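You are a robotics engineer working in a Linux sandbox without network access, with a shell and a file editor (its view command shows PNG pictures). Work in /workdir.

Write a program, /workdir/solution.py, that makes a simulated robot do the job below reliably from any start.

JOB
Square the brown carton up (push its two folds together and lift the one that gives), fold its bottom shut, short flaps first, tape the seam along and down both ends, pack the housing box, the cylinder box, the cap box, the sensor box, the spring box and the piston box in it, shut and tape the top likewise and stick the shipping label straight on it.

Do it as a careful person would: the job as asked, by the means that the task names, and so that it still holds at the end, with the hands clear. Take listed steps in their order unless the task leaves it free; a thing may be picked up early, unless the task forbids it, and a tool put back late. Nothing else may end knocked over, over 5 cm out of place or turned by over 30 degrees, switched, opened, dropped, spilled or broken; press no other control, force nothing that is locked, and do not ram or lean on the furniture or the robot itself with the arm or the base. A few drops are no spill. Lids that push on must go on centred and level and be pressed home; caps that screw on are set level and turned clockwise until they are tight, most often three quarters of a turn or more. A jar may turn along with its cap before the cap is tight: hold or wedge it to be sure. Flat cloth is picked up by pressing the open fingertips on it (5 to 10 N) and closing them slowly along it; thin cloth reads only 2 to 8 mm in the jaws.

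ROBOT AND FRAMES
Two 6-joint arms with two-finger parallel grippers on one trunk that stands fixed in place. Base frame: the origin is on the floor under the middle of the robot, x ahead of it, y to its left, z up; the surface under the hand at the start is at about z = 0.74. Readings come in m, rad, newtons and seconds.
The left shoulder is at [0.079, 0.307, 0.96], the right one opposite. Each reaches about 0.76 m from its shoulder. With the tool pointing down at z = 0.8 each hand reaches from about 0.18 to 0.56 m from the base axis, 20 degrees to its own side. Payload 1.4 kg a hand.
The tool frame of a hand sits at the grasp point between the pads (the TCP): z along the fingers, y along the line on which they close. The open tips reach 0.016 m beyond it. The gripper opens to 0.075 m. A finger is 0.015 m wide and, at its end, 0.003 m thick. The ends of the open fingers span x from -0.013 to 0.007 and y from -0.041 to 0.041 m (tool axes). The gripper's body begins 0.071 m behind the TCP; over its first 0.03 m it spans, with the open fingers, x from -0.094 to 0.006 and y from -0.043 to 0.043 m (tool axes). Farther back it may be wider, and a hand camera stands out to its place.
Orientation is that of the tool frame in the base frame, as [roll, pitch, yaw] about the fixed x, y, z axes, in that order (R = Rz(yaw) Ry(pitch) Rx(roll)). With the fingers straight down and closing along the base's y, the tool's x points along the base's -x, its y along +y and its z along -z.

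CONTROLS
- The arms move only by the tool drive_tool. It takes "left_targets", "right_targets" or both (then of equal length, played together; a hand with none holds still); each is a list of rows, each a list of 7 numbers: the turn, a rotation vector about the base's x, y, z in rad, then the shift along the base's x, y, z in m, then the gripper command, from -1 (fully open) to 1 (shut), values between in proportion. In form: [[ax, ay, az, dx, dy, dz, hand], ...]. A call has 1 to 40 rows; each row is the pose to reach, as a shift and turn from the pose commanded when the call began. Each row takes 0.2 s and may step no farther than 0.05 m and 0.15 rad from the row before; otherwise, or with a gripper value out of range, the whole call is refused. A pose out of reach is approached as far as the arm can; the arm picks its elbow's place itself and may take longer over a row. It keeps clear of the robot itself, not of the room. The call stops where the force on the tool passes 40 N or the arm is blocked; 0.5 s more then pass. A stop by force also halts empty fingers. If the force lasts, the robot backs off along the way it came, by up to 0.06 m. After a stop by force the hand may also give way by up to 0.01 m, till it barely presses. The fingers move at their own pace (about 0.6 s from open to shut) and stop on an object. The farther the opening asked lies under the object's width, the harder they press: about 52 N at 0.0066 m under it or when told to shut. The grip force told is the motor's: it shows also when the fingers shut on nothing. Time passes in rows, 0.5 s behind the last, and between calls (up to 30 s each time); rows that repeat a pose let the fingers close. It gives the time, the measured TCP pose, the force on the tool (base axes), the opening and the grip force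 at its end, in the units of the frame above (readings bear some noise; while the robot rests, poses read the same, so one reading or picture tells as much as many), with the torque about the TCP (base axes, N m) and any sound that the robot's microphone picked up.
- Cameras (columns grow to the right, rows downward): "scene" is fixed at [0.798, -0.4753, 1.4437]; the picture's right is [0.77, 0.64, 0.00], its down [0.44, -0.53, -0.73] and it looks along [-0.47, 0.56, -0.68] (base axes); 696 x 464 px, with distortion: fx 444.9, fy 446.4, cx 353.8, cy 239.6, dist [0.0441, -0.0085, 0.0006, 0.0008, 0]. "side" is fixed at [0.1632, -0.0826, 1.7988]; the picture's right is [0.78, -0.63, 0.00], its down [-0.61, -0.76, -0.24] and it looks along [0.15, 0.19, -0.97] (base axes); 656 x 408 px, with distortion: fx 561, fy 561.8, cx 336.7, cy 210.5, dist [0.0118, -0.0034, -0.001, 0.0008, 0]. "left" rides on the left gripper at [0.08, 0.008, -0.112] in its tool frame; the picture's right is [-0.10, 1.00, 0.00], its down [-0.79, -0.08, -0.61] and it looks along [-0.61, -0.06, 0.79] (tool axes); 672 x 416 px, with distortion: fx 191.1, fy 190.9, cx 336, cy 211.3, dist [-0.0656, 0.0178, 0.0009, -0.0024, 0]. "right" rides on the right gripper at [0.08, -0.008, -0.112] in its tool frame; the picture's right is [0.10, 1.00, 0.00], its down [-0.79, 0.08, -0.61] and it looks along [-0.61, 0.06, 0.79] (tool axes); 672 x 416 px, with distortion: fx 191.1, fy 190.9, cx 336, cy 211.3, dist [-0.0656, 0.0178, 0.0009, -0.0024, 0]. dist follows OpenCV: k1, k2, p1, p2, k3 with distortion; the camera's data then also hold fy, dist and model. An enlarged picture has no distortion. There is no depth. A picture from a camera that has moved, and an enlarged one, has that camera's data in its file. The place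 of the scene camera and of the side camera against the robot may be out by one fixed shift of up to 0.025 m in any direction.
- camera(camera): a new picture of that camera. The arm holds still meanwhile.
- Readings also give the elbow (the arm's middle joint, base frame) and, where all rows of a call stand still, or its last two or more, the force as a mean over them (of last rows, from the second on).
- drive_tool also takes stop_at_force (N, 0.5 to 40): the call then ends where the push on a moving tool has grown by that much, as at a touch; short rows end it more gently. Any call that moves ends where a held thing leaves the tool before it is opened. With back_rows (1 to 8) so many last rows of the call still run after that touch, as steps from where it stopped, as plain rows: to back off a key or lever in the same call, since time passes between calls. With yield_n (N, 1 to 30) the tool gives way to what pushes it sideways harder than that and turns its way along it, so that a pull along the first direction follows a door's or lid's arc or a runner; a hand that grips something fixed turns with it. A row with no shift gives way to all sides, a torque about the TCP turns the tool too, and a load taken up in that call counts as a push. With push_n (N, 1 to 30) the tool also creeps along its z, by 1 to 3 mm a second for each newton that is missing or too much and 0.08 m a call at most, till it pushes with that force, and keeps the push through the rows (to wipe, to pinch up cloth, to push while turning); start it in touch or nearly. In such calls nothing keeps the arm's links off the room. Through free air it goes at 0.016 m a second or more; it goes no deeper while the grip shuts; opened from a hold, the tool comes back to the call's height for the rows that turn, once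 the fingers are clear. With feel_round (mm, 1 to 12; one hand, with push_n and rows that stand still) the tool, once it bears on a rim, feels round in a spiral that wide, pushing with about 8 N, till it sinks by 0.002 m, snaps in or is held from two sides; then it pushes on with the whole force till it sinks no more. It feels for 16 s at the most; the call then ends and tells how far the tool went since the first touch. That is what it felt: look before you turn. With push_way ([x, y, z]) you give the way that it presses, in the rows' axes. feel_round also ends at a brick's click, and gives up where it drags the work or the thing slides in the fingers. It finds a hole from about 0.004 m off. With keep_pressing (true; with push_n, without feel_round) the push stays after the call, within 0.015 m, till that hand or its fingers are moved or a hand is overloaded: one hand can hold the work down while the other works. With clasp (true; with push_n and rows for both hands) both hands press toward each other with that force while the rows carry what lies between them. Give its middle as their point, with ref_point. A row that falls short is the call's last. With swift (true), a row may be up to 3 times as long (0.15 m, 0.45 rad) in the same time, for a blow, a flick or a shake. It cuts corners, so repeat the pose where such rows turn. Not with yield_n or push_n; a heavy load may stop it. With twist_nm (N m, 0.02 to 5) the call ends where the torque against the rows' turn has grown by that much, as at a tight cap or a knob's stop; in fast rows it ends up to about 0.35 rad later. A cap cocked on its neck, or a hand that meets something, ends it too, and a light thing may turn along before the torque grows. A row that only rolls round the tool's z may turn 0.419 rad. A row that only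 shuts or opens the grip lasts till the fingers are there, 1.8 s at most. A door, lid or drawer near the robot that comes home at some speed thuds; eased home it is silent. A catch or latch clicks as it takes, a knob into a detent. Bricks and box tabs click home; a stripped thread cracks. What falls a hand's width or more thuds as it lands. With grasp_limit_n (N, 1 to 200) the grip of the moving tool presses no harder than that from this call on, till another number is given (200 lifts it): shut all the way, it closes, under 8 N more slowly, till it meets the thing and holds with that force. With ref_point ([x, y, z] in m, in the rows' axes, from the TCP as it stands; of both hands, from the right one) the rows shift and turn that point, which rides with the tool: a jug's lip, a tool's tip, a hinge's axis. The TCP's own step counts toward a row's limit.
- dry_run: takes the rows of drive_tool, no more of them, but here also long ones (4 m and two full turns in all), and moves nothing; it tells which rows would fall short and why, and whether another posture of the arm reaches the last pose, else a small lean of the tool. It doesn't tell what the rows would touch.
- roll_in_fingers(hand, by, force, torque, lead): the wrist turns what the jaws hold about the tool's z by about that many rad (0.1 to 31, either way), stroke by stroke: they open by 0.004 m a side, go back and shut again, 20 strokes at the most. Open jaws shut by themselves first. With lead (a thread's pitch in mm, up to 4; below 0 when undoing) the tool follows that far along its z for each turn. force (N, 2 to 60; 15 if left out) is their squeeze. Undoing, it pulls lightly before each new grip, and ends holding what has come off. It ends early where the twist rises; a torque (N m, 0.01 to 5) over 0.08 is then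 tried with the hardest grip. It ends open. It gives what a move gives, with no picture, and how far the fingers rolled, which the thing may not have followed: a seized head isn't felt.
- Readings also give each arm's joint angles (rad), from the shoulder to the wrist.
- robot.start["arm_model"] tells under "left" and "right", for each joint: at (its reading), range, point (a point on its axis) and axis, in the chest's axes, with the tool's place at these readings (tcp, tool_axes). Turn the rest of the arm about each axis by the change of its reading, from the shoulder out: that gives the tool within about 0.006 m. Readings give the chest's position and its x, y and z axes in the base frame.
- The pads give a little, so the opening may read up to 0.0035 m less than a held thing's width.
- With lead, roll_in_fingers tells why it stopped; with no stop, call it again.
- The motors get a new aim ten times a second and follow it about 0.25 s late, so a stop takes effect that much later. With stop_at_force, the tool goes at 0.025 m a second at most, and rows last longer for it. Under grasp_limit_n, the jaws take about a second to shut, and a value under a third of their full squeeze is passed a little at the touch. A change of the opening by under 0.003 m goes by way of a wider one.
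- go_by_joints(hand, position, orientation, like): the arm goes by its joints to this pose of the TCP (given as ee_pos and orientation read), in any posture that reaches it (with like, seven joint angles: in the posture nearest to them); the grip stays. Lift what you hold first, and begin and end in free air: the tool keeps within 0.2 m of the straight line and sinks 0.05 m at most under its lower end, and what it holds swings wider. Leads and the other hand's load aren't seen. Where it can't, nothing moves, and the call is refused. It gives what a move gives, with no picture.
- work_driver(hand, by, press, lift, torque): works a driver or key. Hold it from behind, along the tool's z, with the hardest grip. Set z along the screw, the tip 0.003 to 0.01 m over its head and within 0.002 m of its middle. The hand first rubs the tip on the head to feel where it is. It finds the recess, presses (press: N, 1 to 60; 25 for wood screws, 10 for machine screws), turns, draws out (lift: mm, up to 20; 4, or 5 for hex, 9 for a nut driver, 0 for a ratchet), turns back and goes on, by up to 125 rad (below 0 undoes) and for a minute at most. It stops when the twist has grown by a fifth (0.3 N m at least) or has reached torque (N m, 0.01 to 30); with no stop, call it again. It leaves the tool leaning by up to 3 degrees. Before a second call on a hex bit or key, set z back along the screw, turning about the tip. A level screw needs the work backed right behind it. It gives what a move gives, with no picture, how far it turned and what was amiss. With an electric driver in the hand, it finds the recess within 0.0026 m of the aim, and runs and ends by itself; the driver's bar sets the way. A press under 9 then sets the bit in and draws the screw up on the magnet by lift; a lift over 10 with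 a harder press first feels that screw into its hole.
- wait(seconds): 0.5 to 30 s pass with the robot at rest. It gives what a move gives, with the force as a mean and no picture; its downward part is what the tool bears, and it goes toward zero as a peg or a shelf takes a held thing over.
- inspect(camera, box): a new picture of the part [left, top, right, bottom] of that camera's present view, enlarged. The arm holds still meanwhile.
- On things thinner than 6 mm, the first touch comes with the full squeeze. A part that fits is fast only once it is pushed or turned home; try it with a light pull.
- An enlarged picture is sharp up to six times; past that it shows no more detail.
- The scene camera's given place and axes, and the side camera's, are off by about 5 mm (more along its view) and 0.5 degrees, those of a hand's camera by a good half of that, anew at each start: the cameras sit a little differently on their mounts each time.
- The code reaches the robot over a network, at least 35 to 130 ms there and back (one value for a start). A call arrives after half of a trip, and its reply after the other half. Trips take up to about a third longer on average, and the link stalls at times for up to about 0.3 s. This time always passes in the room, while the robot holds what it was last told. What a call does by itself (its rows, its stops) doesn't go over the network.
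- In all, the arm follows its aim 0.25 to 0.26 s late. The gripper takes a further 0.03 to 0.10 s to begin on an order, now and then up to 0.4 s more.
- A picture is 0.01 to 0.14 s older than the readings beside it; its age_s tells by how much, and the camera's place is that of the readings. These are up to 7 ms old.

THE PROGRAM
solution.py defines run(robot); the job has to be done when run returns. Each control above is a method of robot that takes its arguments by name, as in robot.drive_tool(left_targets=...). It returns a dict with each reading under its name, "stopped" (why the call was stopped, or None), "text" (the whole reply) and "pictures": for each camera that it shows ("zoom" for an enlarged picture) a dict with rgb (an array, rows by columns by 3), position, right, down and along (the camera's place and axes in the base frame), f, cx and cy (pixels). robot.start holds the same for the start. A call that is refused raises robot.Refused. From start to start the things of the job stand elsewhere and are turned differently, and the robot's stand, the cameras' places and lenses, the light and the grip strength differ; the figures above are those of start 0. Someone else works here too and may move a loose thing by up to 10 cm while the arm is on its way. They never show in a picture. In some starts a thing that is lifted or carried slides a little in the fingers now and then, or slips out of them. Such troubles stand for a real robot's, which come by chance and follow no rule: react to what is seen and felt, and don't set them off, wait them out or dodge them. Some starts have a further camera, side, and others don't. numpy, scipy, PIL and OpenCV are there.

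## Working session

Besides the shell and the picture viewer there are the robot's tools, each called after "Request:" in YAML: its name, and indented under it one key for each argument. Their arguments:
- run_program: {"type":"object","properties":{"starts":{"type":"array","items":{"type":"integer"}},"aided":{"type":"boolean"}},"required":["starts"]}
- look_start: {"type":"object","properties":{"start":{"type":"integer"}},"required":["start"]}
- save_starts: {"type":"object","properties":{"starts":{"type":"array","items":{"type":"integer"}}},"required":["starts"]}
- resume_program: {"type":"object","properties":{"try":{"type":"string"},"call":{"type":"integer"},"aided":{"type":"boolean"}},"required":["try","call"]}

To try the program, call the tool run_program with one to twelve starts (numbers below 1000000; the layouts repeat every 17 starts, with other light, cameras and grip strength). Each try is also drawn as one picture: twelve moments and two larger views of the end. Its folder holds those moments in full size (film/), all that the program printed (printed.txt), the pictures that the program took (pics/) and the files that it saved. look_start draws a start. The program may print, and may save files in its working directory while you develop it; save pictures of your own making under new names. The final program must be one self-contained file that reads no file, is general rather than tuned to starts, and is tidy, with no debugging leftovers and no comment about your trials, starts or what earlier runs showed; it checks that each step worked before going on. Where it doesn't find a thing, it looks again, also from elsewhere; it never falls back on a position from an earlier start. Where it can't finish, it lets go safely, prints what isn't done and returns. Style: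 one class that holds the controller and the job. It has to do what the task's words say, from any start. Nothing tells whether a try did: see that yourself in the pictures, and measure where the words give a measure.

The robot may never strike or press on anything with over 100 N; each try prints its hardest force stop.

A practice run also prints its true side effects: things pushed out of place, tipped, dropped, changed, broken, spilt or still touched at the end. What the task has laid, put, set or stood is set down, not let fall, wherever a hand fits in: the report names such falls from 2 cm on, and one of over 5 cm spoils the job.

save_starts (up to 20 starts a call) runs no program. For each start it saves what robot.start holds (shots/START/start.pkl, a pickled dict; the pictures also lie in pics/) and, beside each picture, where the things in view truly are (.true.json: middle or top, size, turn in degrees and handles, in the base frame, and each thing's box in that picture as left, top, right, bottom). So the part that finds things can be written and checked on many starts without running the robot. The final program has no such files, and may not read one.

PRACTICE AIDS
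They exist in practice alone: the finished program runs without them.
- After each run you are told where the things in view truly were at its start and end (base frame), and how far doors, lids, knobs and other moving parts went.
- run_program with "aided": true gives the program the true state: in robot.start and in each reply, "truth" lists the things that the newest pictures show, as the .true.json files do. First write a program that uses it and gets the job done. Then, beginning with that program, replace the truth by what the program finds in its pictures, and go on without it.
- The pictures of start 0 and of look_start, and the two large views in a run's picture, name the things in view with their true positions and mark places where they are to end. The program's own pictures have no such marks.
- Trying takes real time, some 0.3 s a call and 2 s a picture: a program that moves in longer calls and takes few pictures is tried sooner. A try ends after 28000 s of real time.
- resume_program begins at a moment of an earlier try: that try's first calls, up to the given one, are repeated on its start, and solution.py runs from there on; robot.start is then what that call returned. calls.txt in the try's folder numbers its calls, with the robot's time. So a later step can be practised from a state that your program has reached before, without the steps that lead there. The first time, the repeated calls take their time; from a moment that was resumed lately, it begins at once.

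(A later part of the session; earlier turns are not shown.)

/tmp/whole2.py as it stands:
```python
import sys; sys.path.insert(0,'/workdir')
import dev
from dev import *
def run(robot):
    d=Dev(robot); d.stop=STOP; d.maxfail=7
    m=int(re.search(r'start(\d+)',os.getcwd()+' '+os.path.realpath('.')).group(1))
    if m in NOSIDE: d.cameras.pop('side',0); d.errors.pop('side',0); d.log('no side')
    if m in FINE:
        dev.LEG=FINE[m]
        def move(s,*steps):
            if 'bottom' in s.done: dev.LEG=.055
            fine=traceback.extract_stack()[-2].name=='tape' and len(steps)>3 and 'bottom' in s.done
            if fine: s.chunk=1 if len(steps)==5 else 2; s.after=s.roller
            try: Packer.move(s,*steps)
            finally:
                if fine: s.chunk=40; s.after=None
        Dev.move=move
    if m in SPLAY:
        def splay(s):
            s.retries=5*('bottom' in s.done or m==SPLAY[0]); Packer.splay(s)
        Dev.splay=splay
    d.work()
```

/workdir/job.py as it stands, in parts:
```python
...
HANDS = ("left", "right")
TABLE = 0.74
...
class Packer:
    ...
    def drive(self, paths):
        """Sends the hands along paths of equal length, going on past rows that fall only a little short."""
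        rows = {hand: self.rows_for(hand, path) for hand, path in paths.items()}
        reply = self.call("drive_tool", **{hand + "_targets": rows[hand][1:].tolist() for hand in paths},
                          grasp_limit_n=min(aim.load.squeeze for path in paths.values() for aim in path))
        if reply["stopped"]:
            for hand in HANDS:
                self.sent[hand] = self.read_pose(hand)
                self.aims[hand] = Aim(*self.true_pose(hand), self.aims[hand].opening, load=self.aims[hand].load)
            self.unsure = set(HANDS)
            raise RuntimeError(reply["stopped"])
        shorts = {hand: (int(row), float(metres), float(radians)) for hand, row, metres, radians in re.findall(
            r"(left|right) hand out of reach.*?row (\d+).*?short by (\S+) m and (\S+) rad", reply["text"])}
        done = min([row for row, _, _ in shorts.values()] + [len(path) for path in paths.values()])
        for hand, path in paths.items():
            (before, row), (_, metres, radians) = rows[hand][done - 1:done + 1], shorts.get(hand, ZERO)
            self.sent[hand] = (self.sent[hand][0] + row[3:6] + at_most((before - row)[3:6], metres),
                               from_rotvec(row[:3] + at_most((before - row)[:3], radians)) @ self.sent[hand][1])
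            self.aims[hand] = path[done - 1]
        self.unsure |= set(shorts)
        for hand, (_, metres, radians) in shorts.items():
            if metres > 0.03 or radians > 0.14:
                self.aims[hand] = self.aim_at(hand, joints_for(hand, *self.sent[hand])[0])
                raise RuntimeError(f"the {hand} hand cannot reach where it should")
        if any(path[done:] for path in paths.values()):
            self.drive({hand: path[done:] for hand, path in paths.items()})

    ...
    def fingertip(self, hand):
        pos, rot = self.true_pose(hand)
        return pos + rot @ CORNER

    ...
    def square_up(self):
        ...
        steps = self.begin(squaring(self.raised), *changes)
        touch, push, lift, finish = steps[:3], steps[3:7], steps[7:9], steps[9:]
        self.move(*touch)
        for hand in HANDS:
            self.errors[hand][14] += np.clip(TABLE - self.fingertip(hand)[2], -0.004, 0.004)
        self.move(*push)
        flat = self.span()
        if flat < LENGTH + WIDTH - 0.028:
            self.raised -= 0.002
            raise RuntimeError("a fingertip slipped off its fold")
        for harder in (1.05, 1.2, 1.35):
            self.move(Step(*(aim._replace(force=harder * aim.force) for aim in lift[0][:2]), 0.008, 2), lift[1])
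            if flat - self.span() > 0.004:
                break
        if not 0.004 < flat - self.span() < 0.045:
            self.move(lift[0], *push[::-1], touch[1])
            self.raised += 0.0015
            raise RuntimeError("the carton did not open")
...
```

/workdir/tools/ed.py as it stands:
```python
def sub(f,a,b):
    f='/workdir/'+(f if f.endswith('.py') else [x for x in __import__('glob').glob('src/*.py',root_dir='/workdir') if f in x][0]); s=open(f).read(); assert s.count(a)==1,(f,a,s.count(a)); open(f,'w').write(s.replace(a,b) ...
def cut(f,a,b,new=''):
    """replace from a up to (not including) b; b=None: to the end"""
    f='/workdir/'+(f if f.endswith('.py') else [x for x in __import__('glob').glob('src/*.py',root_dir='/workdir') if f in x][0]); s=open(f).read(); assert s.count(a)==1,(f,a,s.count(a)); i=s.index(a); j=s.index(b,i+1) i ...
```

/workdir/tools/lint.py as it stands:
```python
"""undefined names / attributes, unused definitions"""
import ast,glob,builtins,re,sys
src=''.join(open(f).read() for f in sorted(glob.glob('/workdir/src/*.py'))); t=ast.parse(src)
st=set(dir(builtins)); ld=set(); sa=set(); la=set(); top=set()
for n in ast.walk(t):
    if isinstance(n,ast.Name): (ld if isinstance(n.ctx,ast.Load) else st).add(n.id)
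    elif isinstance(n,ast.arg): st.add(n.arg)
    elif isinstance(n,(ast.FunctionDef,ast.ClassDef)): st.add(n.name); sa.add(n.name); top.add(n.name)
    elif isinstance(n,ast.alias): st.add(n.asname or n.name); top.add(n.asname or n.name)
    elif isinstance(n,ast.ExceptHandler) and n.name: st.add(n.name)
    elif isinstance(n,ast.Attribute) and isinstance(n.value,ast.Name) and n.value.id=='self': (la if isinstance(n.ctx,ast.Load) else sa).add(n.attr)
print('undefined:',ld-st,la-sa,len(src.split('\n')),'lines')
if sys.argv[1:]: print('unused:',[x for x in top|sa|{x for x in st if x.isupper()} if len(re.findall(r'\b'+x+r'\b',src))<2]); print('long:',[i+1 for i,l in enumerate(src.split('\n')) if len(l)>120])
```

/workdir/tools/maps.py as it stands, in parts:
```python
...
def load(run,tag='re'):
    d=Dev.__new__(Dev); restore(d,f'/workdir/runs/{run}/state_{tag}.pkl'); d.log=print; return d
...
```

```bash
cd /workdir; python3 - <<'E'
import sys; sys.path.insert(0,'tools')
from ed import *
sub('h_carton','''        for hand in HANDS:
            self.errors[hand][14] +=''','''        if max(self.fingertip(hand)[2] for hand in HANDS) > TABLE + 0.016:
            self.done.discard("survey")
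            raise RuntimeError("something is in the way beside the carton")
        for hand in HANDS:
            self.errors[hand][14] +=''')
sub('h_carton','''            self.raised -= 0.002
''','''            self.raised = max(self.raised - 0.002, -0.003)
''')
E
grep -h "touch " runs/1*/log.txt | awk '{print $3}' | sort -n | tr '\n' ' '; cat tools/pl.py | head -40; ls shots | tr '\n' ' '
```

```text
import sys; sys.path.insert(0,'/workdir/tools')
from maps import *
from multiprocessing import Pool
def get(s):
    d=load(RUNS[s]); d.carton=flat_carton(*d.places['carton']); return d
def spy(r,o):
    def f(*a): o[:]=a; return r.steps(*a)
    return Recipe(f,r.choices)
def P(d,rs,site,**k):
    os_=[[] for r in rs]; t=time.time(); m,s,pl,co=d.plan([spy(r,o) for r,o in zip(rs,os_)],site,**k); parts=planes(d.obstacles(k.get('without',('carton',)))); w=[]
    for i,st in enumerate(pl):
        lab=[f'{i}.{j}{h[0]}{x}' for j,q in enumerate(st) for h in aims_of(q) for x in 'jc']; w+=zip(d.margins(at_site(s,st),parts),lab)
    if k.get('roaming'): w+=zip(d.footing(rim_balls(k['roaming']),parts,s),('things','room','edge'))
    return s,f"{m*1e3:.0f} c{np.linalg.norm(co):.1f} {min(w)[1]} ({s[0]:.2f},{s[1]:.2f},{s[2]:.0f}) "+'|'.join(' '.join(f'{x*(1e3 if c[2]<1 and c[0]>-1 else 1):.0f}' for x,c in zip(o,r.choices)) for o,r in zip(os_,rs))+f' {time.time()-t:.0f}s'
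def allof(f):
    S=[int(a) for a in sys.argv[1:]] or [s for s in sorted(RUNS) if s!=2]
    for s,o in zip(S,Pool(2).imap(f,S)): print(s,o,flush=True)
def detail(d,r,site,lim=.006,without=('carton',)):
    st=at_site(site,d.plan([r],site,without).steps[0]); sol=planes(d.obstacles(without)); B={}
    for i,s in enumerate(st):
        B.update({h:d.body(h,a) for h,a in aims_of(s).items()})
        for h,a in aims_of(s).items():
            b=B[h]; o=B.get(OTHER[h]); real=np.vstack([b.hand,b.links]); n=len(b.told_hand)-2
            if min(b.room*.1,d.clearance(b,o,sol))>lim: continue
            G={'j':b.room*.1,'sol':gap(real,sol),'room':(on_floor(d.room,real)-1.55*real[:,3]).min()}
            for nm,S in(('beam',STAND),('pole',planes([POLE]))):
                for k,X_ in dict(f=b.hand[:n-7],w=b.hand[n-7:n-4],c=b.hand[n-4:n],load=b.hand[n:-2],m=b.hand[-2:],tf=b.told_hand[:-9],tw=b.told_hand[-9:-6],tc=b.told_hand[-6:-2],l=b.links[-3:]).items():
                    if len(X_): G[nm+'-'+k]=gap(X_,S)-(.028 if k in('tf','tw','tc','l','m') else .012)
            if o: G.update(real=apart(real,np.vstack([o.hand,o.links]))-.01,told=apart(*(np.vstack([q.told_hand,q.hand[-2:]]) for q in(b,o)))-.013,ll=apart(b.links,o.links)-.05,lt=apart(b.links,o.told_hand)-.05,tl=apart(b.told_hand,o.links)-.05)
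            print(i,h[0],' '.join(f'{k}:{v*1e3:.0f}' for k,v in G.items() if v<lim))
0 1 10 107 11 12 125 13 14 143 15 16 161 17 179 197 2 215 233 251 269 287 3 305 35 4 5 500001 53 6 7 700003 71 8 89 9 900007 
```

Request:
look_start:
  start: 2

```text
time_s: 0.0
left_ee_pos: [0.2835, 0.4339, 1.0118]
left_orientation: [3.127, 0.005, -3.14]
left_force: [0.5, 0.1, -0.7]
left_wrist_torque: [0.04, -0.01, 0.01]
left_opening: 0.075
left_grip_force: 0.1
left_joint angles: [-0.457, 0.098, 0.0, 1.595, 1.438, 1.581, -0.456]
left_elbow: [0.1022, 0.3203, 1.2247]
right_ee_pos: [0.3289, -0.2187, 0.9882]
right_orientation: [3.135, 0.002, -3.14]
right_force: [-0.2, 0.0, -0.2]
right_wrist_torque: [-0.01, 0.02, 0.06]
right_opening: 0.0751
right_grip_force: 0.0
right_joint angles: [0.251, 0.194, 0.0, 1.58, 1.365, 1.566, 0.25]
right_elbow: [0.1272, -0.2806, 1.2173]
chest position: [-0.0001, 0.0, 0.9599]
chest axes: [[1.0, 0.0, 0.0], [0.0, 1.0, 0.0], [0.0, 0.0, 1.0]]
head pan, tilt: [-0.511, 1.138]
pictures: runs/111_start2/pics/000_scene.png, runs/111_start2/pics/000_right.png, runs/111_start2/pics/000_left.png, runs/111_start2/pics/000_side.png
```

View /workdir/runs/111_start2/pics/000_scene.png

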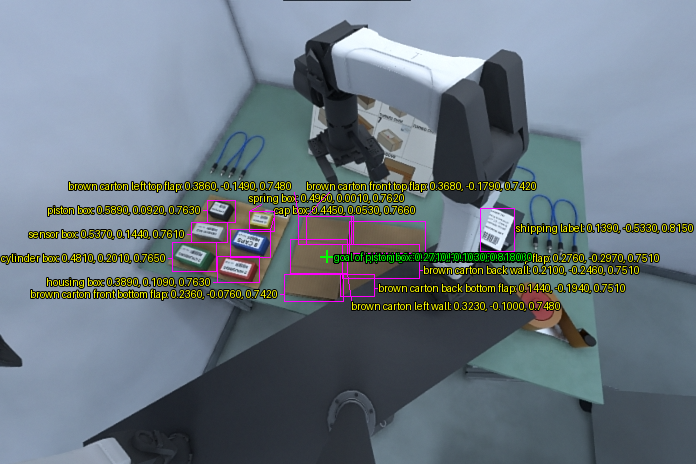

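View /workdir/runs/111_start2/pics/000_side.png

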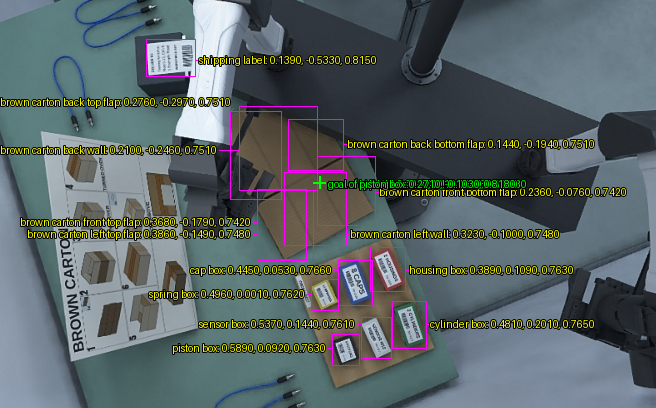

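```bash
cd /workdir; python3 - <<'E'
import json,glob
seen={}
for f in glob.glob('shots/2/**/*.true.json',recursive=True):
    d=json.load(open(f)); d=d if isinstance(d,list) else d.get('things',d)
    for t in d: seen[t['name']]=t
for k,t in seen.items():
    if 'flap' not in k and 'wall' not in k: print(k,{a:b for a,b in t.items() if a not in('name','box')})
E
sed -n 1,106p src/b_arm.py | grep -n "STAND\|BEAM\|POLE\|SHOULDER =\|LINK" ; grep -n "STAND =\|BEAM =\|POLE =" -A1 src/*.py; sed -n 356,409p src/e_moves.py; sed -n 522,573p src/e_moves.py; cut -c1-200 runs/101_start121/log.txt | tail -32
```

```text
brown carton {'centre': [0.302, -0.127, 0.742], 'size': [0.22, 0.091, 0.004], 'yaw': -128.0, 'tilt': 0, 'foot_top_z': [0.74, 0.743]}
housing box {'centre': [0.389, 0.109, 0.763], 'size': [0.088, 0.046, 0.03], 'yaw': 47.0, 'tilt': 0, 'foot_top_z': [0.748, 0.778]}
brown carton inside {'top': [0.271, -0.103, 0.818], 'size': [0.208, 0.138], 'yaw': -128.0}
cylinder box {'centre': [0.481, 0.201, 0.765], 'size': [0.088, 0.046, 0.034], 'yaw': 42.0, 'tilt': 0, 'foot_top_z': [0.748, 0.782]}
cap box {'centre': [0.445, 0.053, 0.766], 'size': [0.088, 0.046, 0.036], 'yaw': 44.0, 'tilt': 0, 'foot_top_z': [0.748, 0.784]}
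sensor box {'centre': [0.537, 0.144, 0.761], 'size': [0.08, 0.036, 0.026], 'yaw': 48.0, 'tilt': 0, 'foot_top_z': [0.748, 0.774]}
spring box {'centre': [0.496, 0.001, 0.762], 'size': [0.056, 0.042, 0.028], 'yaw': 49.0, 'tilt': 0, 'foot_top_z': [0.748, 0.776]}
piston box {'centre': [0.589, 0.092, 0.763], 'size': [0.052, 0.046, 0.03], 'yaw': 43.0, 'tilt': 0, 'foot_top_z': [0.748, 0.778]}
shipping label {'centre': [0.139, -0.533, 0.815], 'size': [0.076, 0.114, 0.0], 'yaw': -150.0, 'tilt': 0, 'foot_top_z': [0.814, 0.816]}
6:SHOULDER = {"left": vec(0.06, 0.3, 0.96), "right": vec(0.06, -0.3, 0.96)}
src/d_aims.py:108:BEAM = Part(block(-0.13, 0.13, -0.46, 0.46, 0.86, 0.9), np.zeros(3), np.eye(3), "")
src/d_aims.py:109:POLE = Part(disc(0, 0, 0.01, 0, 2), np.zeros(3), np.eye(3), "")
src/d_aims.py:110:STAND = planes([BEAM, POLE, BEAM._replace(shape=block(-0.13, 0.146, -0.46, 0.46, 0.6, 0.85))])
src/d_aims.py-111-TABLE_TOP = Part(block(-1, 2, -2, 2, 0, TABLE - 0.02), np.zeros(3), np.eye(3), "")
def holding(load, grasp, point, rot, at=ZERO, force=ZERO):
    """The aim that gives a held thing this turn and brings its point `at` to the given point."""
    pos, back = -grasp[1].T @ grasp[0], grasp[1].T
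    return touching(point, rot @ grasp[1], 0, force, pos + back @ at,
                    load=load._replace(balls=placed(load.balls, pos, back), centre=pos + back @ load.centre))


def taking(hand, held, width, opening):
    """Steps that take up a thing of this width; `held` is the aim that holds it where it lies."""
    empty = held._replace(load=NO_LOAD._replace(squeeze=held.load.squeeze), opening=opening)
    return [Step(**{hand: aim}, **how) for aim, how in (
        (shifted(empty, 0.07 * Z), {}), (empty, {"pace": 0.012, "hold": 1}),
        (empty._replace(opening=0), {"hold": 6, "grips": width}), (shifted(held, 0.006 * Z), {"pace": 0.005}),
        (shifted(held, 0.07 * Z), {"pace": 0.015, "grips": width}))]


def taking_gun(grasp=GUN_GRASP):
    return Recipe(partial(taking, "right", holding(GUN_LOAD, grasp, *resting_gun("gun")), 0.022),
                  [(0.044, 0.058, 0.06)])


def handle_grasps(stance):
    """Ways to hold the handle of a gun that rests in this stance."""
    return [(vec(x, -0.0175, 0), resting_gun(stance)[1].T @ leaning(along, 0, way * X))
            for x, along, way in ((-0.05, 20, 1), (-0.05, 0, 1), (-0.065, -20, 1), (-0.08, 30, -1), (-0.095, 8, -1))]


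def fetching_gun(stance, grasp):
    """Takes up a gun that has fallen; it lines up with the leaning fingers as it rises."""
    def steps(lean):
        pos, rot = resting_gun(stance)
        held = holding(GUN_LOAD, grasp, pos + rot @ grasp[0], turn(X, lean) @ rot, grasp[0])
        above, beside, shut, *lift = taking("right", held, np.abs(rot[1]) @ (0, 0.022, 0.031), 0.06)
        return [above, beside, shut._replace(grips=None), *lift]

    return Recipe(steps, [(-28, 0, 28)])


def tipping_gun(stance, grasp):
    """Sets the gun down past its balance, so that it comes to rest in the next stance, unless it is in its own."""
    def steps(tipped, *place):
        held = holding(GUN_LOAD, grasp, *resting_gun(stance, tipped))
        free = held._replace(opening=0.065, load=NO_LOAD)
        clear = shifted(free, -0.05 * free.rot[:, 2])
        return at_site(place, [Step(right=shifted(held, 0.07 * Z)), Step(right=held, pace=0.006, hold=1),
                               Step(right=free, hold=4), Step(right=clear, pace=0.005),
                               Step(right=shifted(clear, 0.09 * Z))])

    tipped = {"gun": 0, "gun on hub": 76}.get(stance, 52)
    return Recipe(steps, [(tipped - 6, tipped, tipped + 6), (-0.04, 0, 0.04), (-0.03, 0, 0.1), (-30, 0, 30)])


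TAPING_SITE = vec(0.45, -0.05, -37)
LEG = 0.055
CARTON_TOP = TABLE + 2 * FACE

# Ways to hold the label: the side on which the hand's camera is, the hand's skew in the plane of its pads,
# and by how much the label is turned against the carton.
Pinch = namedtuple("Pinch", "side skew turned")
PINCHES = [Pinch(-1, 0, ZERO), Pinch(-1, 12, ZERO), Pinch(1, -50, vec(0, 0, 180))]


def label_load(pinch):
    balls = np.array([(x, 0, z, 0.02) for x in (-0.025, 0.025) for z in (0.05, 0.1)])
    return Load("label", placed(balls, ZERO, turn(Y, -pinch.side * pinch.skew)), 0, ZERO)


def on_label(middle, pinch, back=0.0, up=0.0, opening=0, load=NO_LOAD):
    """The right hand at the free end of a label that lies with its middle at this point."""
    rot = turn(Y, 35) @ turn(Z, pinch.skew) @ frame(X, x=pinch.side * Y)
    return touching(middle + vec(-0.043 - back, 0, up), rot, opening, load=load)


def taking_label(pinch):
    """Pinches the end that sticks out of the feeder and peels the label off."""
    at = partial(on_label, (TABLE + FEEDER_HEIGHT) * Z, pinch)
    return Recipe(lambda: [
        Step(right=at(0.05, 0.06, 0.035)), Step(right=at(0.025, 0.01, 0.035), pace=0.015),
        Step(right=at(0, -0.001, 0.035), pace=0.005, exact=True), Step(right=at(0, 0.002), hold=4),
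        Step(right=at(0.01, 0.02), pace=0.005), Step(right=at(0.04, 0.11, load=label_load(pinch)), pace=0.01)], [])


def labelling(pinch):
    """Lays the label on a long flap, its hanging end first, and draws the fingers out from under it."""
    at = partial(on_label, LABEL_SPOT + CARTON_TOP * Z, pinch)
    return Recipe(lambda: at_site(pinch.turned, [
        Step(right=at(-0.03, 0.11, load=label_load(pinch))), Step(right=at(-0.03, 0.085), pace=0.01, exact=True),
        *(Step(right=at(0.1 * cos(angle) - 0.1, 0.1 * sin(angle)), pace=0.005) for angle in (45, 30, 18, 6)),
        Step(right=at(0, 0.008, 0.012), hold=3), Step(right=at(0.028, 0.007, 0.012), pace=0.003),
        Step(right=at(0.04, 0.06, 0.012))]), [])


def dabbing():
    """The fingertips press the label down spot by spot, in the frame of its place."""
    def steps(along):
        def at(x, opening, up, force=0):
            return touching(vec(x, 0, CARTON_TOP + up), leaning(along, 0, -X), opening, -force * Z)

        return [Step(right=at(-0.045, 0.054, 0.06)), *(
            step for opening, way in ((0.054, 1), (0.018, -1)) for x in np.linspace(-0.046, 0.046, 6)[::way]
            for step in (Step(right=at(x, opening, 0.008)), Step(right=at(x, opening, 0, 8), pace=0.008, hold=2),
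                         Step(right=at(x, opening, 0.008), pace=0.012, hold=1))), Step(right=at(-0.045, 0.018, 0.06))]

    return Recipe(steps, [(-25, 0, 25)])


   touch left 0.5
   touch right 34.9
#129 square_ L Re[3 -8 21]F[0 -6 12] 
#130 square_ Re[5 -13 30]F[1 -9 20] 
#131 square_ Re[7 -20 41]F[0 -8 28] 
#132 square_ Re[8 -25 49]F[-1 -10 34] 
#133 square_ Le[-1 -16 3]F[4 9 0] Re[-5 86 49] carton[327 -261 742 -109 0]
   span281 [-97.5 -9.4 5.9] [177.9 -36.2 57.5]
FAIL square_up RuntimeError('a fingertip slipped off its fold') square_up:1959
=== fail133 call 133 t=536 real=698 cpu=142
#134 let_go L R carton[330 -267 742 -110 0] label[138 -536 815 -150 0] feeder[151 -559 777 -150 0]
   fit4 0.61 [317 -269 -111] c7 [2 5 -1 -1] err[-2 -1 7 -1]
   fit4 0.85 [318 -269 -111] c3 [1 7 -1 -2] err[-1 -2 1 -1]
=== recover146 call 146 t=596 real=743 cpu=148
   plan squarin hoistin m-23  2s
   plan squarin hoistin m-21 [296 -249 -104] 17s
   plan squarin m-22  1s
FAIL square_up RuntimeError('there is no room to work') square_up:1950 begin:1913 steps_for:1905
=== fail146 call 146 t=596 real=762 cpu=165
#147 let_go L R 
   fit4 0.85 [319 -269 -111] c2 [1 6 0 -1] err[-1 -2 0 -1]
=== recover158 call 158 t=669 real=806 cpu=169
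   plan squarin hoistin m-25  2s
   plan squarin hoistin m-41 [254 -222 -94] 13s
   plan squarin m-26  1s
FAIL square_up RuntimeError('there is no room to work') square_up:1950 begin:1913 steps_for:1905
=== fail158 call 158 t=669 real=822 cpu=185
#159 let_go LF[3 -4 -1] R 
   fit4 0.86 [319 -269 -111] c2 [1 7 0 0] err[-1 -2 0 -1]
=== recover171 call 171 t=740 real=870 cpu=190
=== park-left-right call 175 t=771 real=888 cpu=191
END ['square the carton up']
```

```bash
cd /workdir; cat src/*.py > solution.py; python3 tools/lint.py x; rm -rf /tmp/src_112; cp -r src /tmp/src_112; (cat /tmp/whole2.py; echo "STOP=None; NOSIDE=(210,224); FINE={}; SPLAY=()") > solution.py
```

```text
undefined: set() {'corner', 'upper', 'lying', 'site', 'lower'} 2389 lines
unused: ['__init__']
long: []
```

Request:
run_program:
  starts: [217,234,224,225,209,210,211,212,213,215,223]
  aided: true

```text
start 217: the program ran to its end; ended at 1968 s after 612 calls; force stops 0; side effects: none; picture: runs/112_start217/film.png
truly, at the start (base frame, m): housing box middle [0.477, 0.444, 0.763], turned -75.0 degrees; brown carton inside top [0.401, 0.046, 0.819], turned -99.0 degrees; cylinder box middle [0.506, 0.317, 0.765], turned -80.0 degrees; cap box middle [0.399, 0.426, 0.766], turned -78.0 degrees; sensor box middle [0.428, 0.299, 0.761], turned -74.0 degrees; spring box middle [0.328, 0.41, 0.762], turned -73.0 degrees; piston box middle [0.357, 0.283, 0.763], turned -79.0 degrees; shipping label middle [0.555, -0.285, 0.815], turned -74.0 degrees; brown carton front bottom flap middle [0.357, 0.053, 0.742], turned to 0.0 degrees (shut 90.0, open 0.0); brown carton back bottom flap middle [0.335, -0.095, 0.751], turned to 0.0 degrees (shut 90.0, open 0.0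); brown carton left bottom flap middle [0.367, 0.087, 0.749], turned to 0.0 degrees (shut 90.0, open 0.0); brown carton right bottom flap middle [0.333, -0.13, 0.744], turned to -0.0 degrees (shut 90.0, open 0.0); brown carton left wall middle [0.446, 0.075, 0.749], turned to 2.0 degrees (shut 90.0, open 0.0); brown carton back wall middle [0.418, -0.108, 0.751], turned to 178.0 degrees (shut 90.0, open 0.0); order board middle [0.41, 0.359, 0.744], turned -77.0 degrees; brown carton right wall middle [0.412, -0.143, 0.744], turned to 2.0 degrees (shut 90.0, open 0.0)
truly, at the end (base frame, m): brown carton middle [0.475, 0.072, 0.787], turned -33.0 degrees; housing box middle [0.498, -0.001, 0.762], turned -38.0 degrees; brown carton inside top [0.434, 0.007, 0.748], turned -33.0 degrees; cylinder box middle [0.463, -0.048, 0.764], turned -31.0 degrees; cap box middle [0.384, 0.002, 0.765], turned 144.0 degrees; sensor box middle [0.422, 0.048, 0.76], turned -35.0 degrees; spring box middle [0.42, -0.026, 0.796], turned -32.0 degrees; piston box middle [0.451, 0.027, 0.791], turned -35.0 degrees; shipping label middle [0.415, -0.021, 0.835], turned -123.0 degrees; red tape gun middle [0.398, -0.361, 0.769], turned -93.0 degrees; order board middle [0.41, 0.359, 0.744], turned -77.0 degrees; brown carton left wall middle [0.342, 0.067, 0.787], turned to 88.0 degrees (shut 90.0, open 0.0); brown carton left top flap middle [0.375, 0.047, 0.829], turned to 89.9 degrees (shut 90.0, open 0.0); brown carton back wall middle [0.396, -0.06, 0.787], turned to 92.0 degrees (shut 90.0, open 0.0); label feeder middle [0.58, -0.278, 0.777], turned -74.0 degrees; brown carton back top flap middle [0.417, -0.028, 0.833], turned to 90.1 degrees (shut 90.0, open 0.0)
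truly, parts that move: brown carton front bottom flap turns from 90 (shut) to 0 (open) degrees: 0 at the start, 0 to 90.8 on the way, 90 at the end; brown carton back bottom flap turns from 90 (shut) to 0 (open) degrees: 0 at the start, -0.9 to 90.5 on the way, 90 at the end; brown carton left bottom flap turns from 90 (shut) to 0 (open) degrees: 0 at the start, -0.1 to 171.6 on the way, 89.7 at the end; brown carton right bottom flap turns from 90 (shut) to 0 (open) degrees: -0 at the start, -0.1 to 165 on the way, 89.7 at the end; brown carton left wall turns from 90 (shut) to 0 (open) degrees: 2 at the start, 2 to 119.9 on the way, 88 at the end; brown carton back wall turns from 90 (shut) to 0 (open) degrees: 178 at the start, 60.1 to 178 on the way, 92 at the end; brown carton right wall turns from 90 (shut) to 0 (open) degrees: 2 at the start, 2 to 119.9 on the way, 88 at the end; brown carton back top flap turns from 90 (shut) to 0 (open) degrees: -0 at the start, -6.4 to 90.3 on the way, 90.1 at the end

start 234: the program ran to its end; ended at 832 s after 240 calls; force stops 0; side effects: none; picture: runs/112_start234/film.png
truly, at the start (base frame, m): brown carton middle [0.44, 0.041, 0.742], turned -99.0 degrees; housing box middle [0.477, 0.444, 0.763], turned -75.0 degrees; brown carton inside top [0.401, 0.046, 0.819], turned -99.0 degrees; cylinder box middle [0.506, 0.317, 0.765], turned -80.0 degrees; cap box middle [0.399, 0.426, 0.766], turned -78.0 degrees; sensor box middle [0.428, 0.299, 0.761], turned -74.0 degrees; spring box middle [0.328, 0.41, 0.762], turned -73.0 degrees; piston box middle [0.357, 0.283, 0.763], turned -79.0 degrees; shipping label middle [0.555, -0.285, 0.815], turned -74.0 degrees; brown carton back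 bottom flap middle [0.335, -0.095, 0.751], turned to 0.0 degrees (shut 90.0, open 0.0); brown carton front bottom flap middle [0.357, 0.053, 0.742], turned to 0.0 degrees (shut 90.0, open 0.0); brown carton right bottom flap middle [0.333, -0.13, 0.744], turned to -0.0 degrees (shut 90.0, open 0.0); brown carton left bottom flap middle [0.367, 0.087, 0.749], turned to 0.0 degrees (shut 90.0, open 0.0); order board middle [0.41, 0.359, 0.744], turned -77.0 degrees; brown carton back wall middle [0.418, -0.108, 0.751], turned to 178.0 degrees (shut 90.0, open 0.0); brown carton right wall middle [0.412, -0.143, 0.744], turned to 2.0 degrees (shut 90.0, open 0.0)
truly, at the end (base frame, m): brown carton middle [0.382, -0.07, 0.861], turned -31.0 degrees; housing box middle [0.477, 0.444, 0.763], turned -75.0 degrees; brown carton inside top [0.422, -0.004, 0.901], turned -31.0 degrees; cylinder box middle [0.506, 0.317, 0.765], turned -80.0 degrees; cap box middle [0.399, 0.426, 0.766], turned -78.0 degrees; sensor box middle [0.428, 0.299, 0.761], turned -74.0 degrees; spring box middle [0.328, 0.41, 0.762], turned -73.0 degrees; piston box middle [0.357, 0.283, 0.763], turned -79.0 degrees; shipping label middle [0.555, -0.285, 0.815], turned -74.0 degrees; red tape gun middle [0.398, -0.361, 0.769], turned -93.0 degrees; order board middle [0.41, 0.359, 0.744], turned -77.0 degrees; brown carton left wall middle [0.328, 0.051, 0.861], turned to 87.5 degrees (shut 90.0, open 0.0); brown carton left bottom flap middle [0.36, 0.03, 0.899], turned to 95.6 degrees (shut 90.0, open 0.0); brown carton front bottom flap middle [0.402, -0.038, 0.907], turned to 90.4 degrees (shut 90.0, open 0.0); brown carton left top flap middle [0.328, 0.051, 0.782], turned to 0.0 degrees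 (shut 90.0, open 0.0); brown carton front top flap middle [0.383, -0.07, 0.778], turned to 1.2 degrees (shut 90.0, open 0.0)
truly, parts that move: brown carton back bottom flap turns from 90 (shut) to 0 (open) degrees: 0 at the start, -1.2 to 90.4 on the way, 90.3 at the end; brown carton front bottom flap turns from 90 (shut) to 0 (open) degrees: 0 at the start, 0 to 90.7 on the way, 90.4 at the end; brown carton right bottom flap turns from 90 (shut) to 0 (open) degrees: -0 at the start, -0 to 167.8 on the way, 93.2 at the end; brown carton left bottom flap turns from 90 (shut) to 0 (open) degrees: 0 at the start, -0.2 to 171.3 on the way, 95.6 at the end; brown carton back wall turns from 90 (shut) to 0 (open) degrees: 178 at the start, 54.8 to 178 on the way, 92.5 at the end; brown carton right wall turns from 90 (shut) to 0 (open) degrees: 2 at the start, 2 to 125.2 on the way, 87.5 at the end; brown carton left wall turns from 90 (shut) to 0 (open) degrees: 2 at the start, 2 to 89.4 on the way, 87.5 at the end; brown carton back top flap turns from 90 (shut) to 0 (open) degrees: -0 at the start, -0 to 0.2 on the way, 0.2 at the end

start 224: the program ran to its end; ended at 1425 s after 406 calls; force stops 0; side effects: none; picture: runs/112_start224/film.png
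truly, at the start (base frame, m): housing box middle [0.52, 0.457, 0.763], turned -84.0 degrees; brown carton inside top [0.408, 0.073, 0.818], turned -110.0 degrees; cylinder box middle [0.528, 0.327, 0.765], turned -89.0 degrees; cap box middle [0.44, 0.452, 0.766], turned -87.0 degrees; sensor box middle [0.449, 0.322, 0.761], turned -83.0 degrees; spring box middle [0.367, 0.447, 0.762], turned -82.0 degrees; piston box middle [0.376, 0.317, 0.763], turned -88.0 degrees; shipping label middle [0.601, -0.294, 0.815], turned -72.0 degrees; brown carton back bottom flap middle [0.317, -0.053, 0.751], turned to 0.0 degrees (shut 90.0, open 0.0); brown carton right bottom flap middle [0.308, -0.087, 0.744], turned to -0.0 degrees (shut 90.0, open 0.0); brown carton back wall middle [0.396, -0.081, 0.751], turned to 178.0 degrees (shut 90.0, open 0.0); brown carton front bottom flap middle [0.367, 0.088, 0.742], turned to 0.0 degrees (shut 90.0, open 0.0); brown carton right wall middle [0.384, -0.114, 0.744], turned to 2.0 degrees (shut 90.0, open 0.0); brown carton left bottom flap middle [0.382, 0.12, 0.748], turned to 0.0 degrees (shut 90.0, open 0.0); order board middle [0.44, 0.383, 0.744], turned -86.0 degrees; brown carton left wall middle [0.457, 0.093, 0.748], turned to 2.0 degrees (shut 90.0, open 0.0)
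truly, at the end (base frame, m): brown carton middle [0.478, 0.006, 0.787], turned -40.0 degrees; housing box middle [0.493, -0.063, 0.762], turned 135.0 degrees; brown carton inside top [0.429, -0.053, 0.748], turned -40.0 degrees; cylinder box middle [0.454, -0.112, 0.764], turned -36.0 degrees; cap box middle [0.382, -0.052, 0.765], turned -46.0 degrees; sensor box middle [0.422, -0.01, 0.76], turned -42.0 degrees; spring box middle [0.412, -0.082, 0.796], turned -40.0 degrees; piston box middle [0.449, -0.032, 0.791], turned -42.0 degrees; shipping label middle [0.405, -0.081, 0.835], turned -131.0 degrees; red tape gun middle [0.389, -0.42, 0.769], turned -91.0 degrees; order board middle [0.44, 0.383, 0.744], turned -86.0 degrees; brown carton back wall middle [0.383, -0.115, 0.787], turned to 91.9 degrees (shut 90.0, open 0.0); brown carton back top flap middle [0.408, -0.085, 0.833], turned to 90.1 degrees (shut 90.0, open 0.0); brown carton right top flap middle [0.487, -0.102, 0.829], turned to 89.9 degrees (shut 90.0, open 0.0); brown carton back bottom flap middle [0.408, -0.085, 0.742], turned to 90.0 degrees (shut 90.0, open 0.0); brown carton right wall middle [0.517, -0.126, 0.787], turned to 88.1 degrees (shut 90.0, open 0.0)
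truly, parts that move: brown carton back bottom flap turns from 90 (shut) to 0 (open) degrees: 0 at the start, -0.8 to 90.5 on the way, 90 at the end; brown carton right bottom flap turns from 90 (shut) to 0 (open) degrees: -0 at the start, -0 to 168 on the way, 89.7 at the end; brown carton back wall turns from 90 (shut) to 0 (open) degrees: 178 at the start, 54.2 to 178 on the way, 91.9 at the end; brown carton front bottom flap turns from 90 (shut) to 0 (open) degrees: 0 at the start, 0 to 90.8 on the way, 90 at the end; brown carton right wall turns from 90 (shut) to 0 (open) degrees: 2 at the start, 2 to 125.8 on the way, 88.1 at the end; brown carton left bottom flap turns from 90 (shut) to 0 (open) degrees: 0 at the start, -0.6 to 171.9 on the way, 89.7 at the end; brown carton left wall turns from 90 (shut) to 0 (open) degrees: 2 at the start, 2 to 91 on the way, 88.1 at the end; brown carton back top flap turns from 90 (shut) to 0 (open) degrees: 0 at the start, -6.6 to 90.3 on the way, 90.1 at the end

start 225: the program ran to its end; ended at 1540 s after 491 calls; force stops 0; side effects: none; picture: runs/112_start225/film.png
truly, at the start (base frame, m): brown carton middle [0.368, -0.034, 0.742], turned -101.0 degrees; housing box middle [0.45, 0.333, 0.763], turned -92.0 degrees; brown carton inside top [0.329, -0.026, 0.818], turned -101.0 degrees; cylinder box middle [0.441, 0.203, 0.765], turned -97.0 degrees; cap box middle [0.37, 0.338, 0.766], turned -95.0 degrees; sensor box middle [0.362, 0.208, 0.761], turned -91.0 degrees; spring box middle [0.297, 0.343, 0.762], turned -90.0 degrees; piston box middle [0.289, 0.213, 0.763], turned -96.0 degrees; shipping label middle [0.506, -0.466, 0.815], turned -106.0 degrees; order board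 middle [0.361, 0.27, 0.744], turned -94.0 degrees; brown carton front bottom flap middle [0.286, -0.017, 0.742], turned to 0.0 degrees (shut 90.0, open 0.0); brown carton left bottom flap middle [0.297, 0.016, 0.748], turned to 0.0 degrees (shut 90.0, open 0.0); brown carton back bottom flap middle [0.256, -0.164, 0.751], turned to 0.0 degrees (shut 90.0, open 0.0); brown carton left wall middle [0.375, 0.0, 0.748], turned to 2.0 degrees (shut 90.0, open 0.0); brown carton back wall middle [0.338, -0.181, 0.751], turned to 178.0 degrees (shut 90.0, open 0.0); brown carton left top flap middle [0.453, -0.015, 0.748], turned to 0.0 degrees (shut 90.0, open 0.0)
truly, at the end (base frame, m): brown carton middle [0.482, -0.038, 0.787], turned -43.0 degrees; housing box middle [0.497, -0.111, 0.762], turned 133.0 degrees; brown carton inside top [0.43, -0.095, 0.748], turned -43.0 degrees; cylinder box middle [0.451, -0.151, 0.764], turned -39.0 degrees; cap box middle [0.381, -0.088, 0.765], turned 135.0 degrees; sensor box middle [0.428, -0.051, 0.76], turned 137.0 degrees; spring box middle [0.413, -0.122, 0.796], turned -42.0 degrees; piston box middle [0.451, -0.074, 0.79], turned -44.0 degrees; shipping label middle [0.407, -0.125, 0.835], turned -133.0 degrees; order board middle [0.361, 0.27, 0.744], turned -94.0 degrees; red tape gun middle [0.367, -0.483, 0.769], turned -86.0 degrees; brown carton back wall middle [0.382, -0.155, 0.787], turned to 92.2 degrees (shut 90.0, open 0.0); brown carton back top flap middle [0.408, -0.127, 0.833], turned to 90.0 degrees (shut 90.0, open 0.0); brown carton right top flap middle [0.486, -0.147, 0.829], turned to 89.9 degrees (shut 90.0, open 0.0); brown carton back bottom flap middle [0.408, -0.127, 0.742], turned to 90.0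 degrees (shut 90.0, open 0.0); brown carton left top flap middle [0.379, -0.046, 0.829], turned to 89.9 degrees (shut 90.0, open 0.0)
truly, parts that move: brown carton front bottom flap turns from 90 (shut) to 0 (open) degrees: 0 at the start, 0 to 90.7 on the way, 90 at the end; brown carton left bottom flap turns from 90 (shut) to 0 (open) degrees: 0 at the start, -0.4 to 172 on the way, 89.7 at the end; brown carton back bottom flap turns from 90 (shut) to 0 (open) degrees: 0 at the start, -1.3 to 90.5 on the way, 90 at the end; brown carton left wall turns from 90 (shut) to 0 (open) degrees: 2 at the start, 2 to 90.8 on the way, 87.8 at the end; brown carton back wall turns from 90 (shut) to 0 (open) degrees: 178 at the start, 52.9 to 178 on the way, 92.2 at the end; brown carton left top flap turns from 90 (shut) to 0 (open) degrees: 0 at the start, 0 to 120.8 on the way, 89.9 at the end; brown carton front top flap turns from 90 (shut) to 0 (open) degrees: 0 at the start, -0.4 to 90.3 on the way, 90.2 at the end; brown carton back top flap turns from 90 (shut) to 0 (open) degrees: 0 at the start, -3.4 to 90.3 on the way, 90 at the end

start 209: the program ran to its end; ended at 1480 s after 471 calls; force stops 0; side effects: none; picture: runs/112_start209/film.png
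truly, at the start (base frame, m): brown carton middle [0.468, 0.014, 0.742], turned -93.0 degrees; housing box middle [0.559, 0.381, 0.763], turned -103.0 degrees; brown carton inside top [0.429, 0.017, 0.818], turned -93.0 degrees; cylinder box middle [0.526, 0.255, 0.765], turned -108.0 degrees; cap box middle [0.482, 0.401, 0.766], turned -106.0 degrees; sensor box middle [0.449, 0.275, 0.761], turned -102.0 degrees; spring box middle [0.411, 0.42, 0.762], turned -101.0 degrees; piston box middle [0.378, 0.294, 0.763], turned -107.0 degrees; shipping label middle [0.593, -0.413, 0.815], turned -107.0 degrees; brown carton front bottom flap middle [0.385, 0.019, 0.742], turned to 0.0 degrees (shut 90.0, open 0.0); brown carton left bottom flap middle [0.391, 0.054, 0.748], turned to 0.0 degrees (shut 90.0, open 0.0); order board middle [0.459, 0.337, 0.744], turned -105.0 degrees; brown carton back bottom flap middle [0.376, -0.13, 0.751], turned to 0.0 degrees (shut 90.0, open 0.0); brown carton left wall middle [0.47, 0.049, 0.748], turned to 2.0 degrees (shut 90.0, open 0.0); brown carton back wall middle [0.459, -0.135, 0.751], turned to 178.0 degrees (shut 90.0, open 0.0); brown carton right wall middle [0.457, -0.171, 0.744], turned to 2.0 degrees (shut 90.0, open 0.0)
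truly, at the end (base frame, m): brown carton middle [0.468, -0.019, 0.787], turned -42.0 degrees; housing box middle [0.476, -0.089, 0.762], turned 137.0 degrees; brown carton inside top [0.416, -0.076, 0.748], turned -42.0 degrees; cylinder box middle [0.437, -0.134, 0.764], turned 138.0 degrees; cap box middle [0.368, -0.074, 0.765], turned 138.0 degrees; sensor box middle [0.408, -0.03, 0.76], turned -43.0 degrees; spring box middle [0.4, -0.108, 0.796], turned 141.0 degrees; piston box middle [0.435, -0.056, 0.791], turned -42.0 degrees; shipping label middle [0.393, -0.101, 0.835], turned -133.0 degrees; red tape gun middle [0.431, -0.463, 0.769], turned -82.0 degrees; order board middle [0.459, 0.337, 0.744], turned -105.0 degrees; brown carton back wall middle [0.369, -0.137, 0.787], turned to 92.4 degrees (shut 90.0, open 0.0); brown carton back top flap middle [0.395, -0.108, 0.833], turned to 90.1 degrees (shut 90.0, open 0.0); brown carton right top flap middle [0.472, -0.128, 0.829], turned to 89.9 degrees (shut 90.0, open 0.0); brown carton back bottom flap middle [0.395, -0.108, 0.742], turned to 90.0 degrees (shut 90.0, open 0.0); brown carton right wall middle [0.501, -0.153, 0.787], turned to 87.6 degrees (shut 90.0, open 0.0)
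truly, parts that move: brown carton front bottom flap turns from 90 (shut) to 0 (open) degrees: 0 at the start, 0 to 90.7 on the way, 90 at the end; brown carton left bottom flap turns from 90 (shut) to 0 (open) degrees: 0 at the start, -0.2 to 171.7 on the way, 89.7 at the end; brown carton back bottom flap turns from 90 (shut) to 0 (open) degrees: 0 at the start, -1.6 to 90.4 on the way, 90 at the end; brown carton left wall turns from 90 (shut) to 0 (open) degrees: 2 at the start, 2 to 91 on the way, 87.6 at the end; brown carton back wall turns from 90 (shut) to 0 (open) degrees: 178 at the start, 54.8 to 178 on the way, 92.4 at the end; brown carton right wall turns from 90 (shut) to 0 (open) degrees: 2 at the start, 2 to 125.2 on the way, 87.6 at the end; brown carton front top flap turns from 90 (shut) to 0 (open) degrees: 0 at the start, -1.5 to 90.3 on the way, 90.2 at the end; brown carton right top flap turns from 90 (shut) to 0 (open) degrees: -0 at the start, -0 to 100.6 on the way, 89.9 at the end

start 210: the program ran to its end; ended at 1611 s after 470 calls; force stops 0; side effects: none; picture: runs/112_start210/film.png
truly, at the start (base frame, m): housing box middle [0.507, 0.343, 0.763], turned -89.0 degrees; brown carton inside top [0.449, -0.066, 0.818], turned -93.0 degrees; cylinder box middle [0.505, 0.213, 0.765], turned -94.0 degrees; cap box middle [0.427, 0.344, 0.766], turned -92.0 degrees; sensor box middle [0.425, 0.214, 0.761], turned -88.0 degrees; spring box middle [0.354, 0.345, 0.762], turned -87.0 degrees; piston box middle [0.352, 0.215, 0.763], turned -93.0 degrees; shipping label middle [0.562, -0.453, 0.815], turned -98.0 degrees; order board middle [0.421, 0.276, 0.744], turned -91.0 degrees; brown carton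 left bottom flap middle [0.411, -0.029, 0.748], turned to 0.0 degrees (shut 90.0, open 0.0); brown carton front bottom flap middle [0.405, -0.063, 0.742], turned to 0.0 degrees (shut 90.0, open 0.0); brown carton back bottom flap middle [0.396, -0.213, 0.751], turned to 0.0 degrees (shut 90.0, open 0.0); brown carton left wall middle [0.49, -0.033, 0.748], turned to 2.0 degrees (shut 90.0, open 0.0); brown carton right bottom flap middle [0.398, -0.248, 0.744], turned to -0.0 degrees (shut 90.0, open 0.0); hose plug middle [0.598, 0.292, 0.746], turned 90.0 degrees; hose plug middle [0.598, 0.328, 0.746], turned -90.0 degrees
truly, at the end (base frame, m): brown carton middle [0.482, -0.005, 0.787], turned -40.0 degrees; housing box middle [0.495, -0.079, 0.762], turned 135.0 degrees; cylinder box middle [0.455, -0.123, 0.764], turned -40.0 degrees; cap box middle [0.386, -0.063, 0.765], turned -42.0 degrees; sensor box middle [0.426, -0.024, 0.76], turned 142.0 degrees; spring box middle [0.422, -0.099, 0.796], turned -41.0 degrees; piston box middle [0.453, -0.045, 0.791], turned 138.0 degrees; shipping label middle [0.598, -0.459, 0.815], turned -83.0 degrees; red tape gun middle [0.382, -0.516, 0.769], turned -109.0 degrees; order board middle [0.421, 0.276, 0.744], turned -91.0 degrees; brown carton back wall middle [0.387, -0.126, 0.787], turned to 92.2 degrees (shut 90.0, open 0.0); brown carton back top flap middle [0.411, -0.097, 0.833], turned to 90.0 degrees (shut 90.0, open 0.0); brown carton right top flap middle [0.489, -0.114, 0.829], turned to 90.0 degrees (shut 90.0, open 0.0); brown carton back bottom flap middle [0.411, -0.097, 0.742], turned to 90.0 degrees (shut 90.0, open 0.0); brown carton left top flap middle [0.379, -0.017, 0.829], turned to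 90.0 degrees (shut 90.0, open 0.0); brown carton right wall middle [0.519, -0.138, 0.787], turned to 87.8 degrees (shut 90.0, open 0.0)
truly, parts that move: brown carton left bottom flap turns from 90 (shut) to 0 (open) degrees: 0 at the start, -0.4 to 172 on the way, 89.7 at the end; brown carton front bottom flap turns from 90 (shut) to 0 (open) degrees: 0 at the start, 0 to 90.7 on the way, 90 at the end; brown carton back bottom flap turns from 90 (shut) to 0 (open) degrees: 0 at the start, -1 to 90.5 on the way, 90 at the end; brown carton left wall turns from 90 (shut) to 0 (open) degrees: 2 at the start, 2 to 90.6 on the way, 87.8 at the end; brown carton right bottom flap turns from 90 (shut) to 0 (open) degrees: -0 at the start, -0 to 162.1 on the way, 89.7 at the end; brown carton back wall turns from 90 (shut) to 0 (open) degrees: 178 at the start, 53 to 178 on the way, 92.2 at the end; brown carton right wall turns from 90 (shut) to 0 (open) degrees: 2 at the start, 2 to 127 on the way, 87.8 at the end; brown carton left top flap turns from 90 (shut) to 0 (open) degrees: 0 at the start, 0 to 111.7 on the way, 90 at the end

start 211: the program ran to its end; ended at 1480 s after 431 calls; force stops 0; side effects: none; picture: runs/112_start211/film.png
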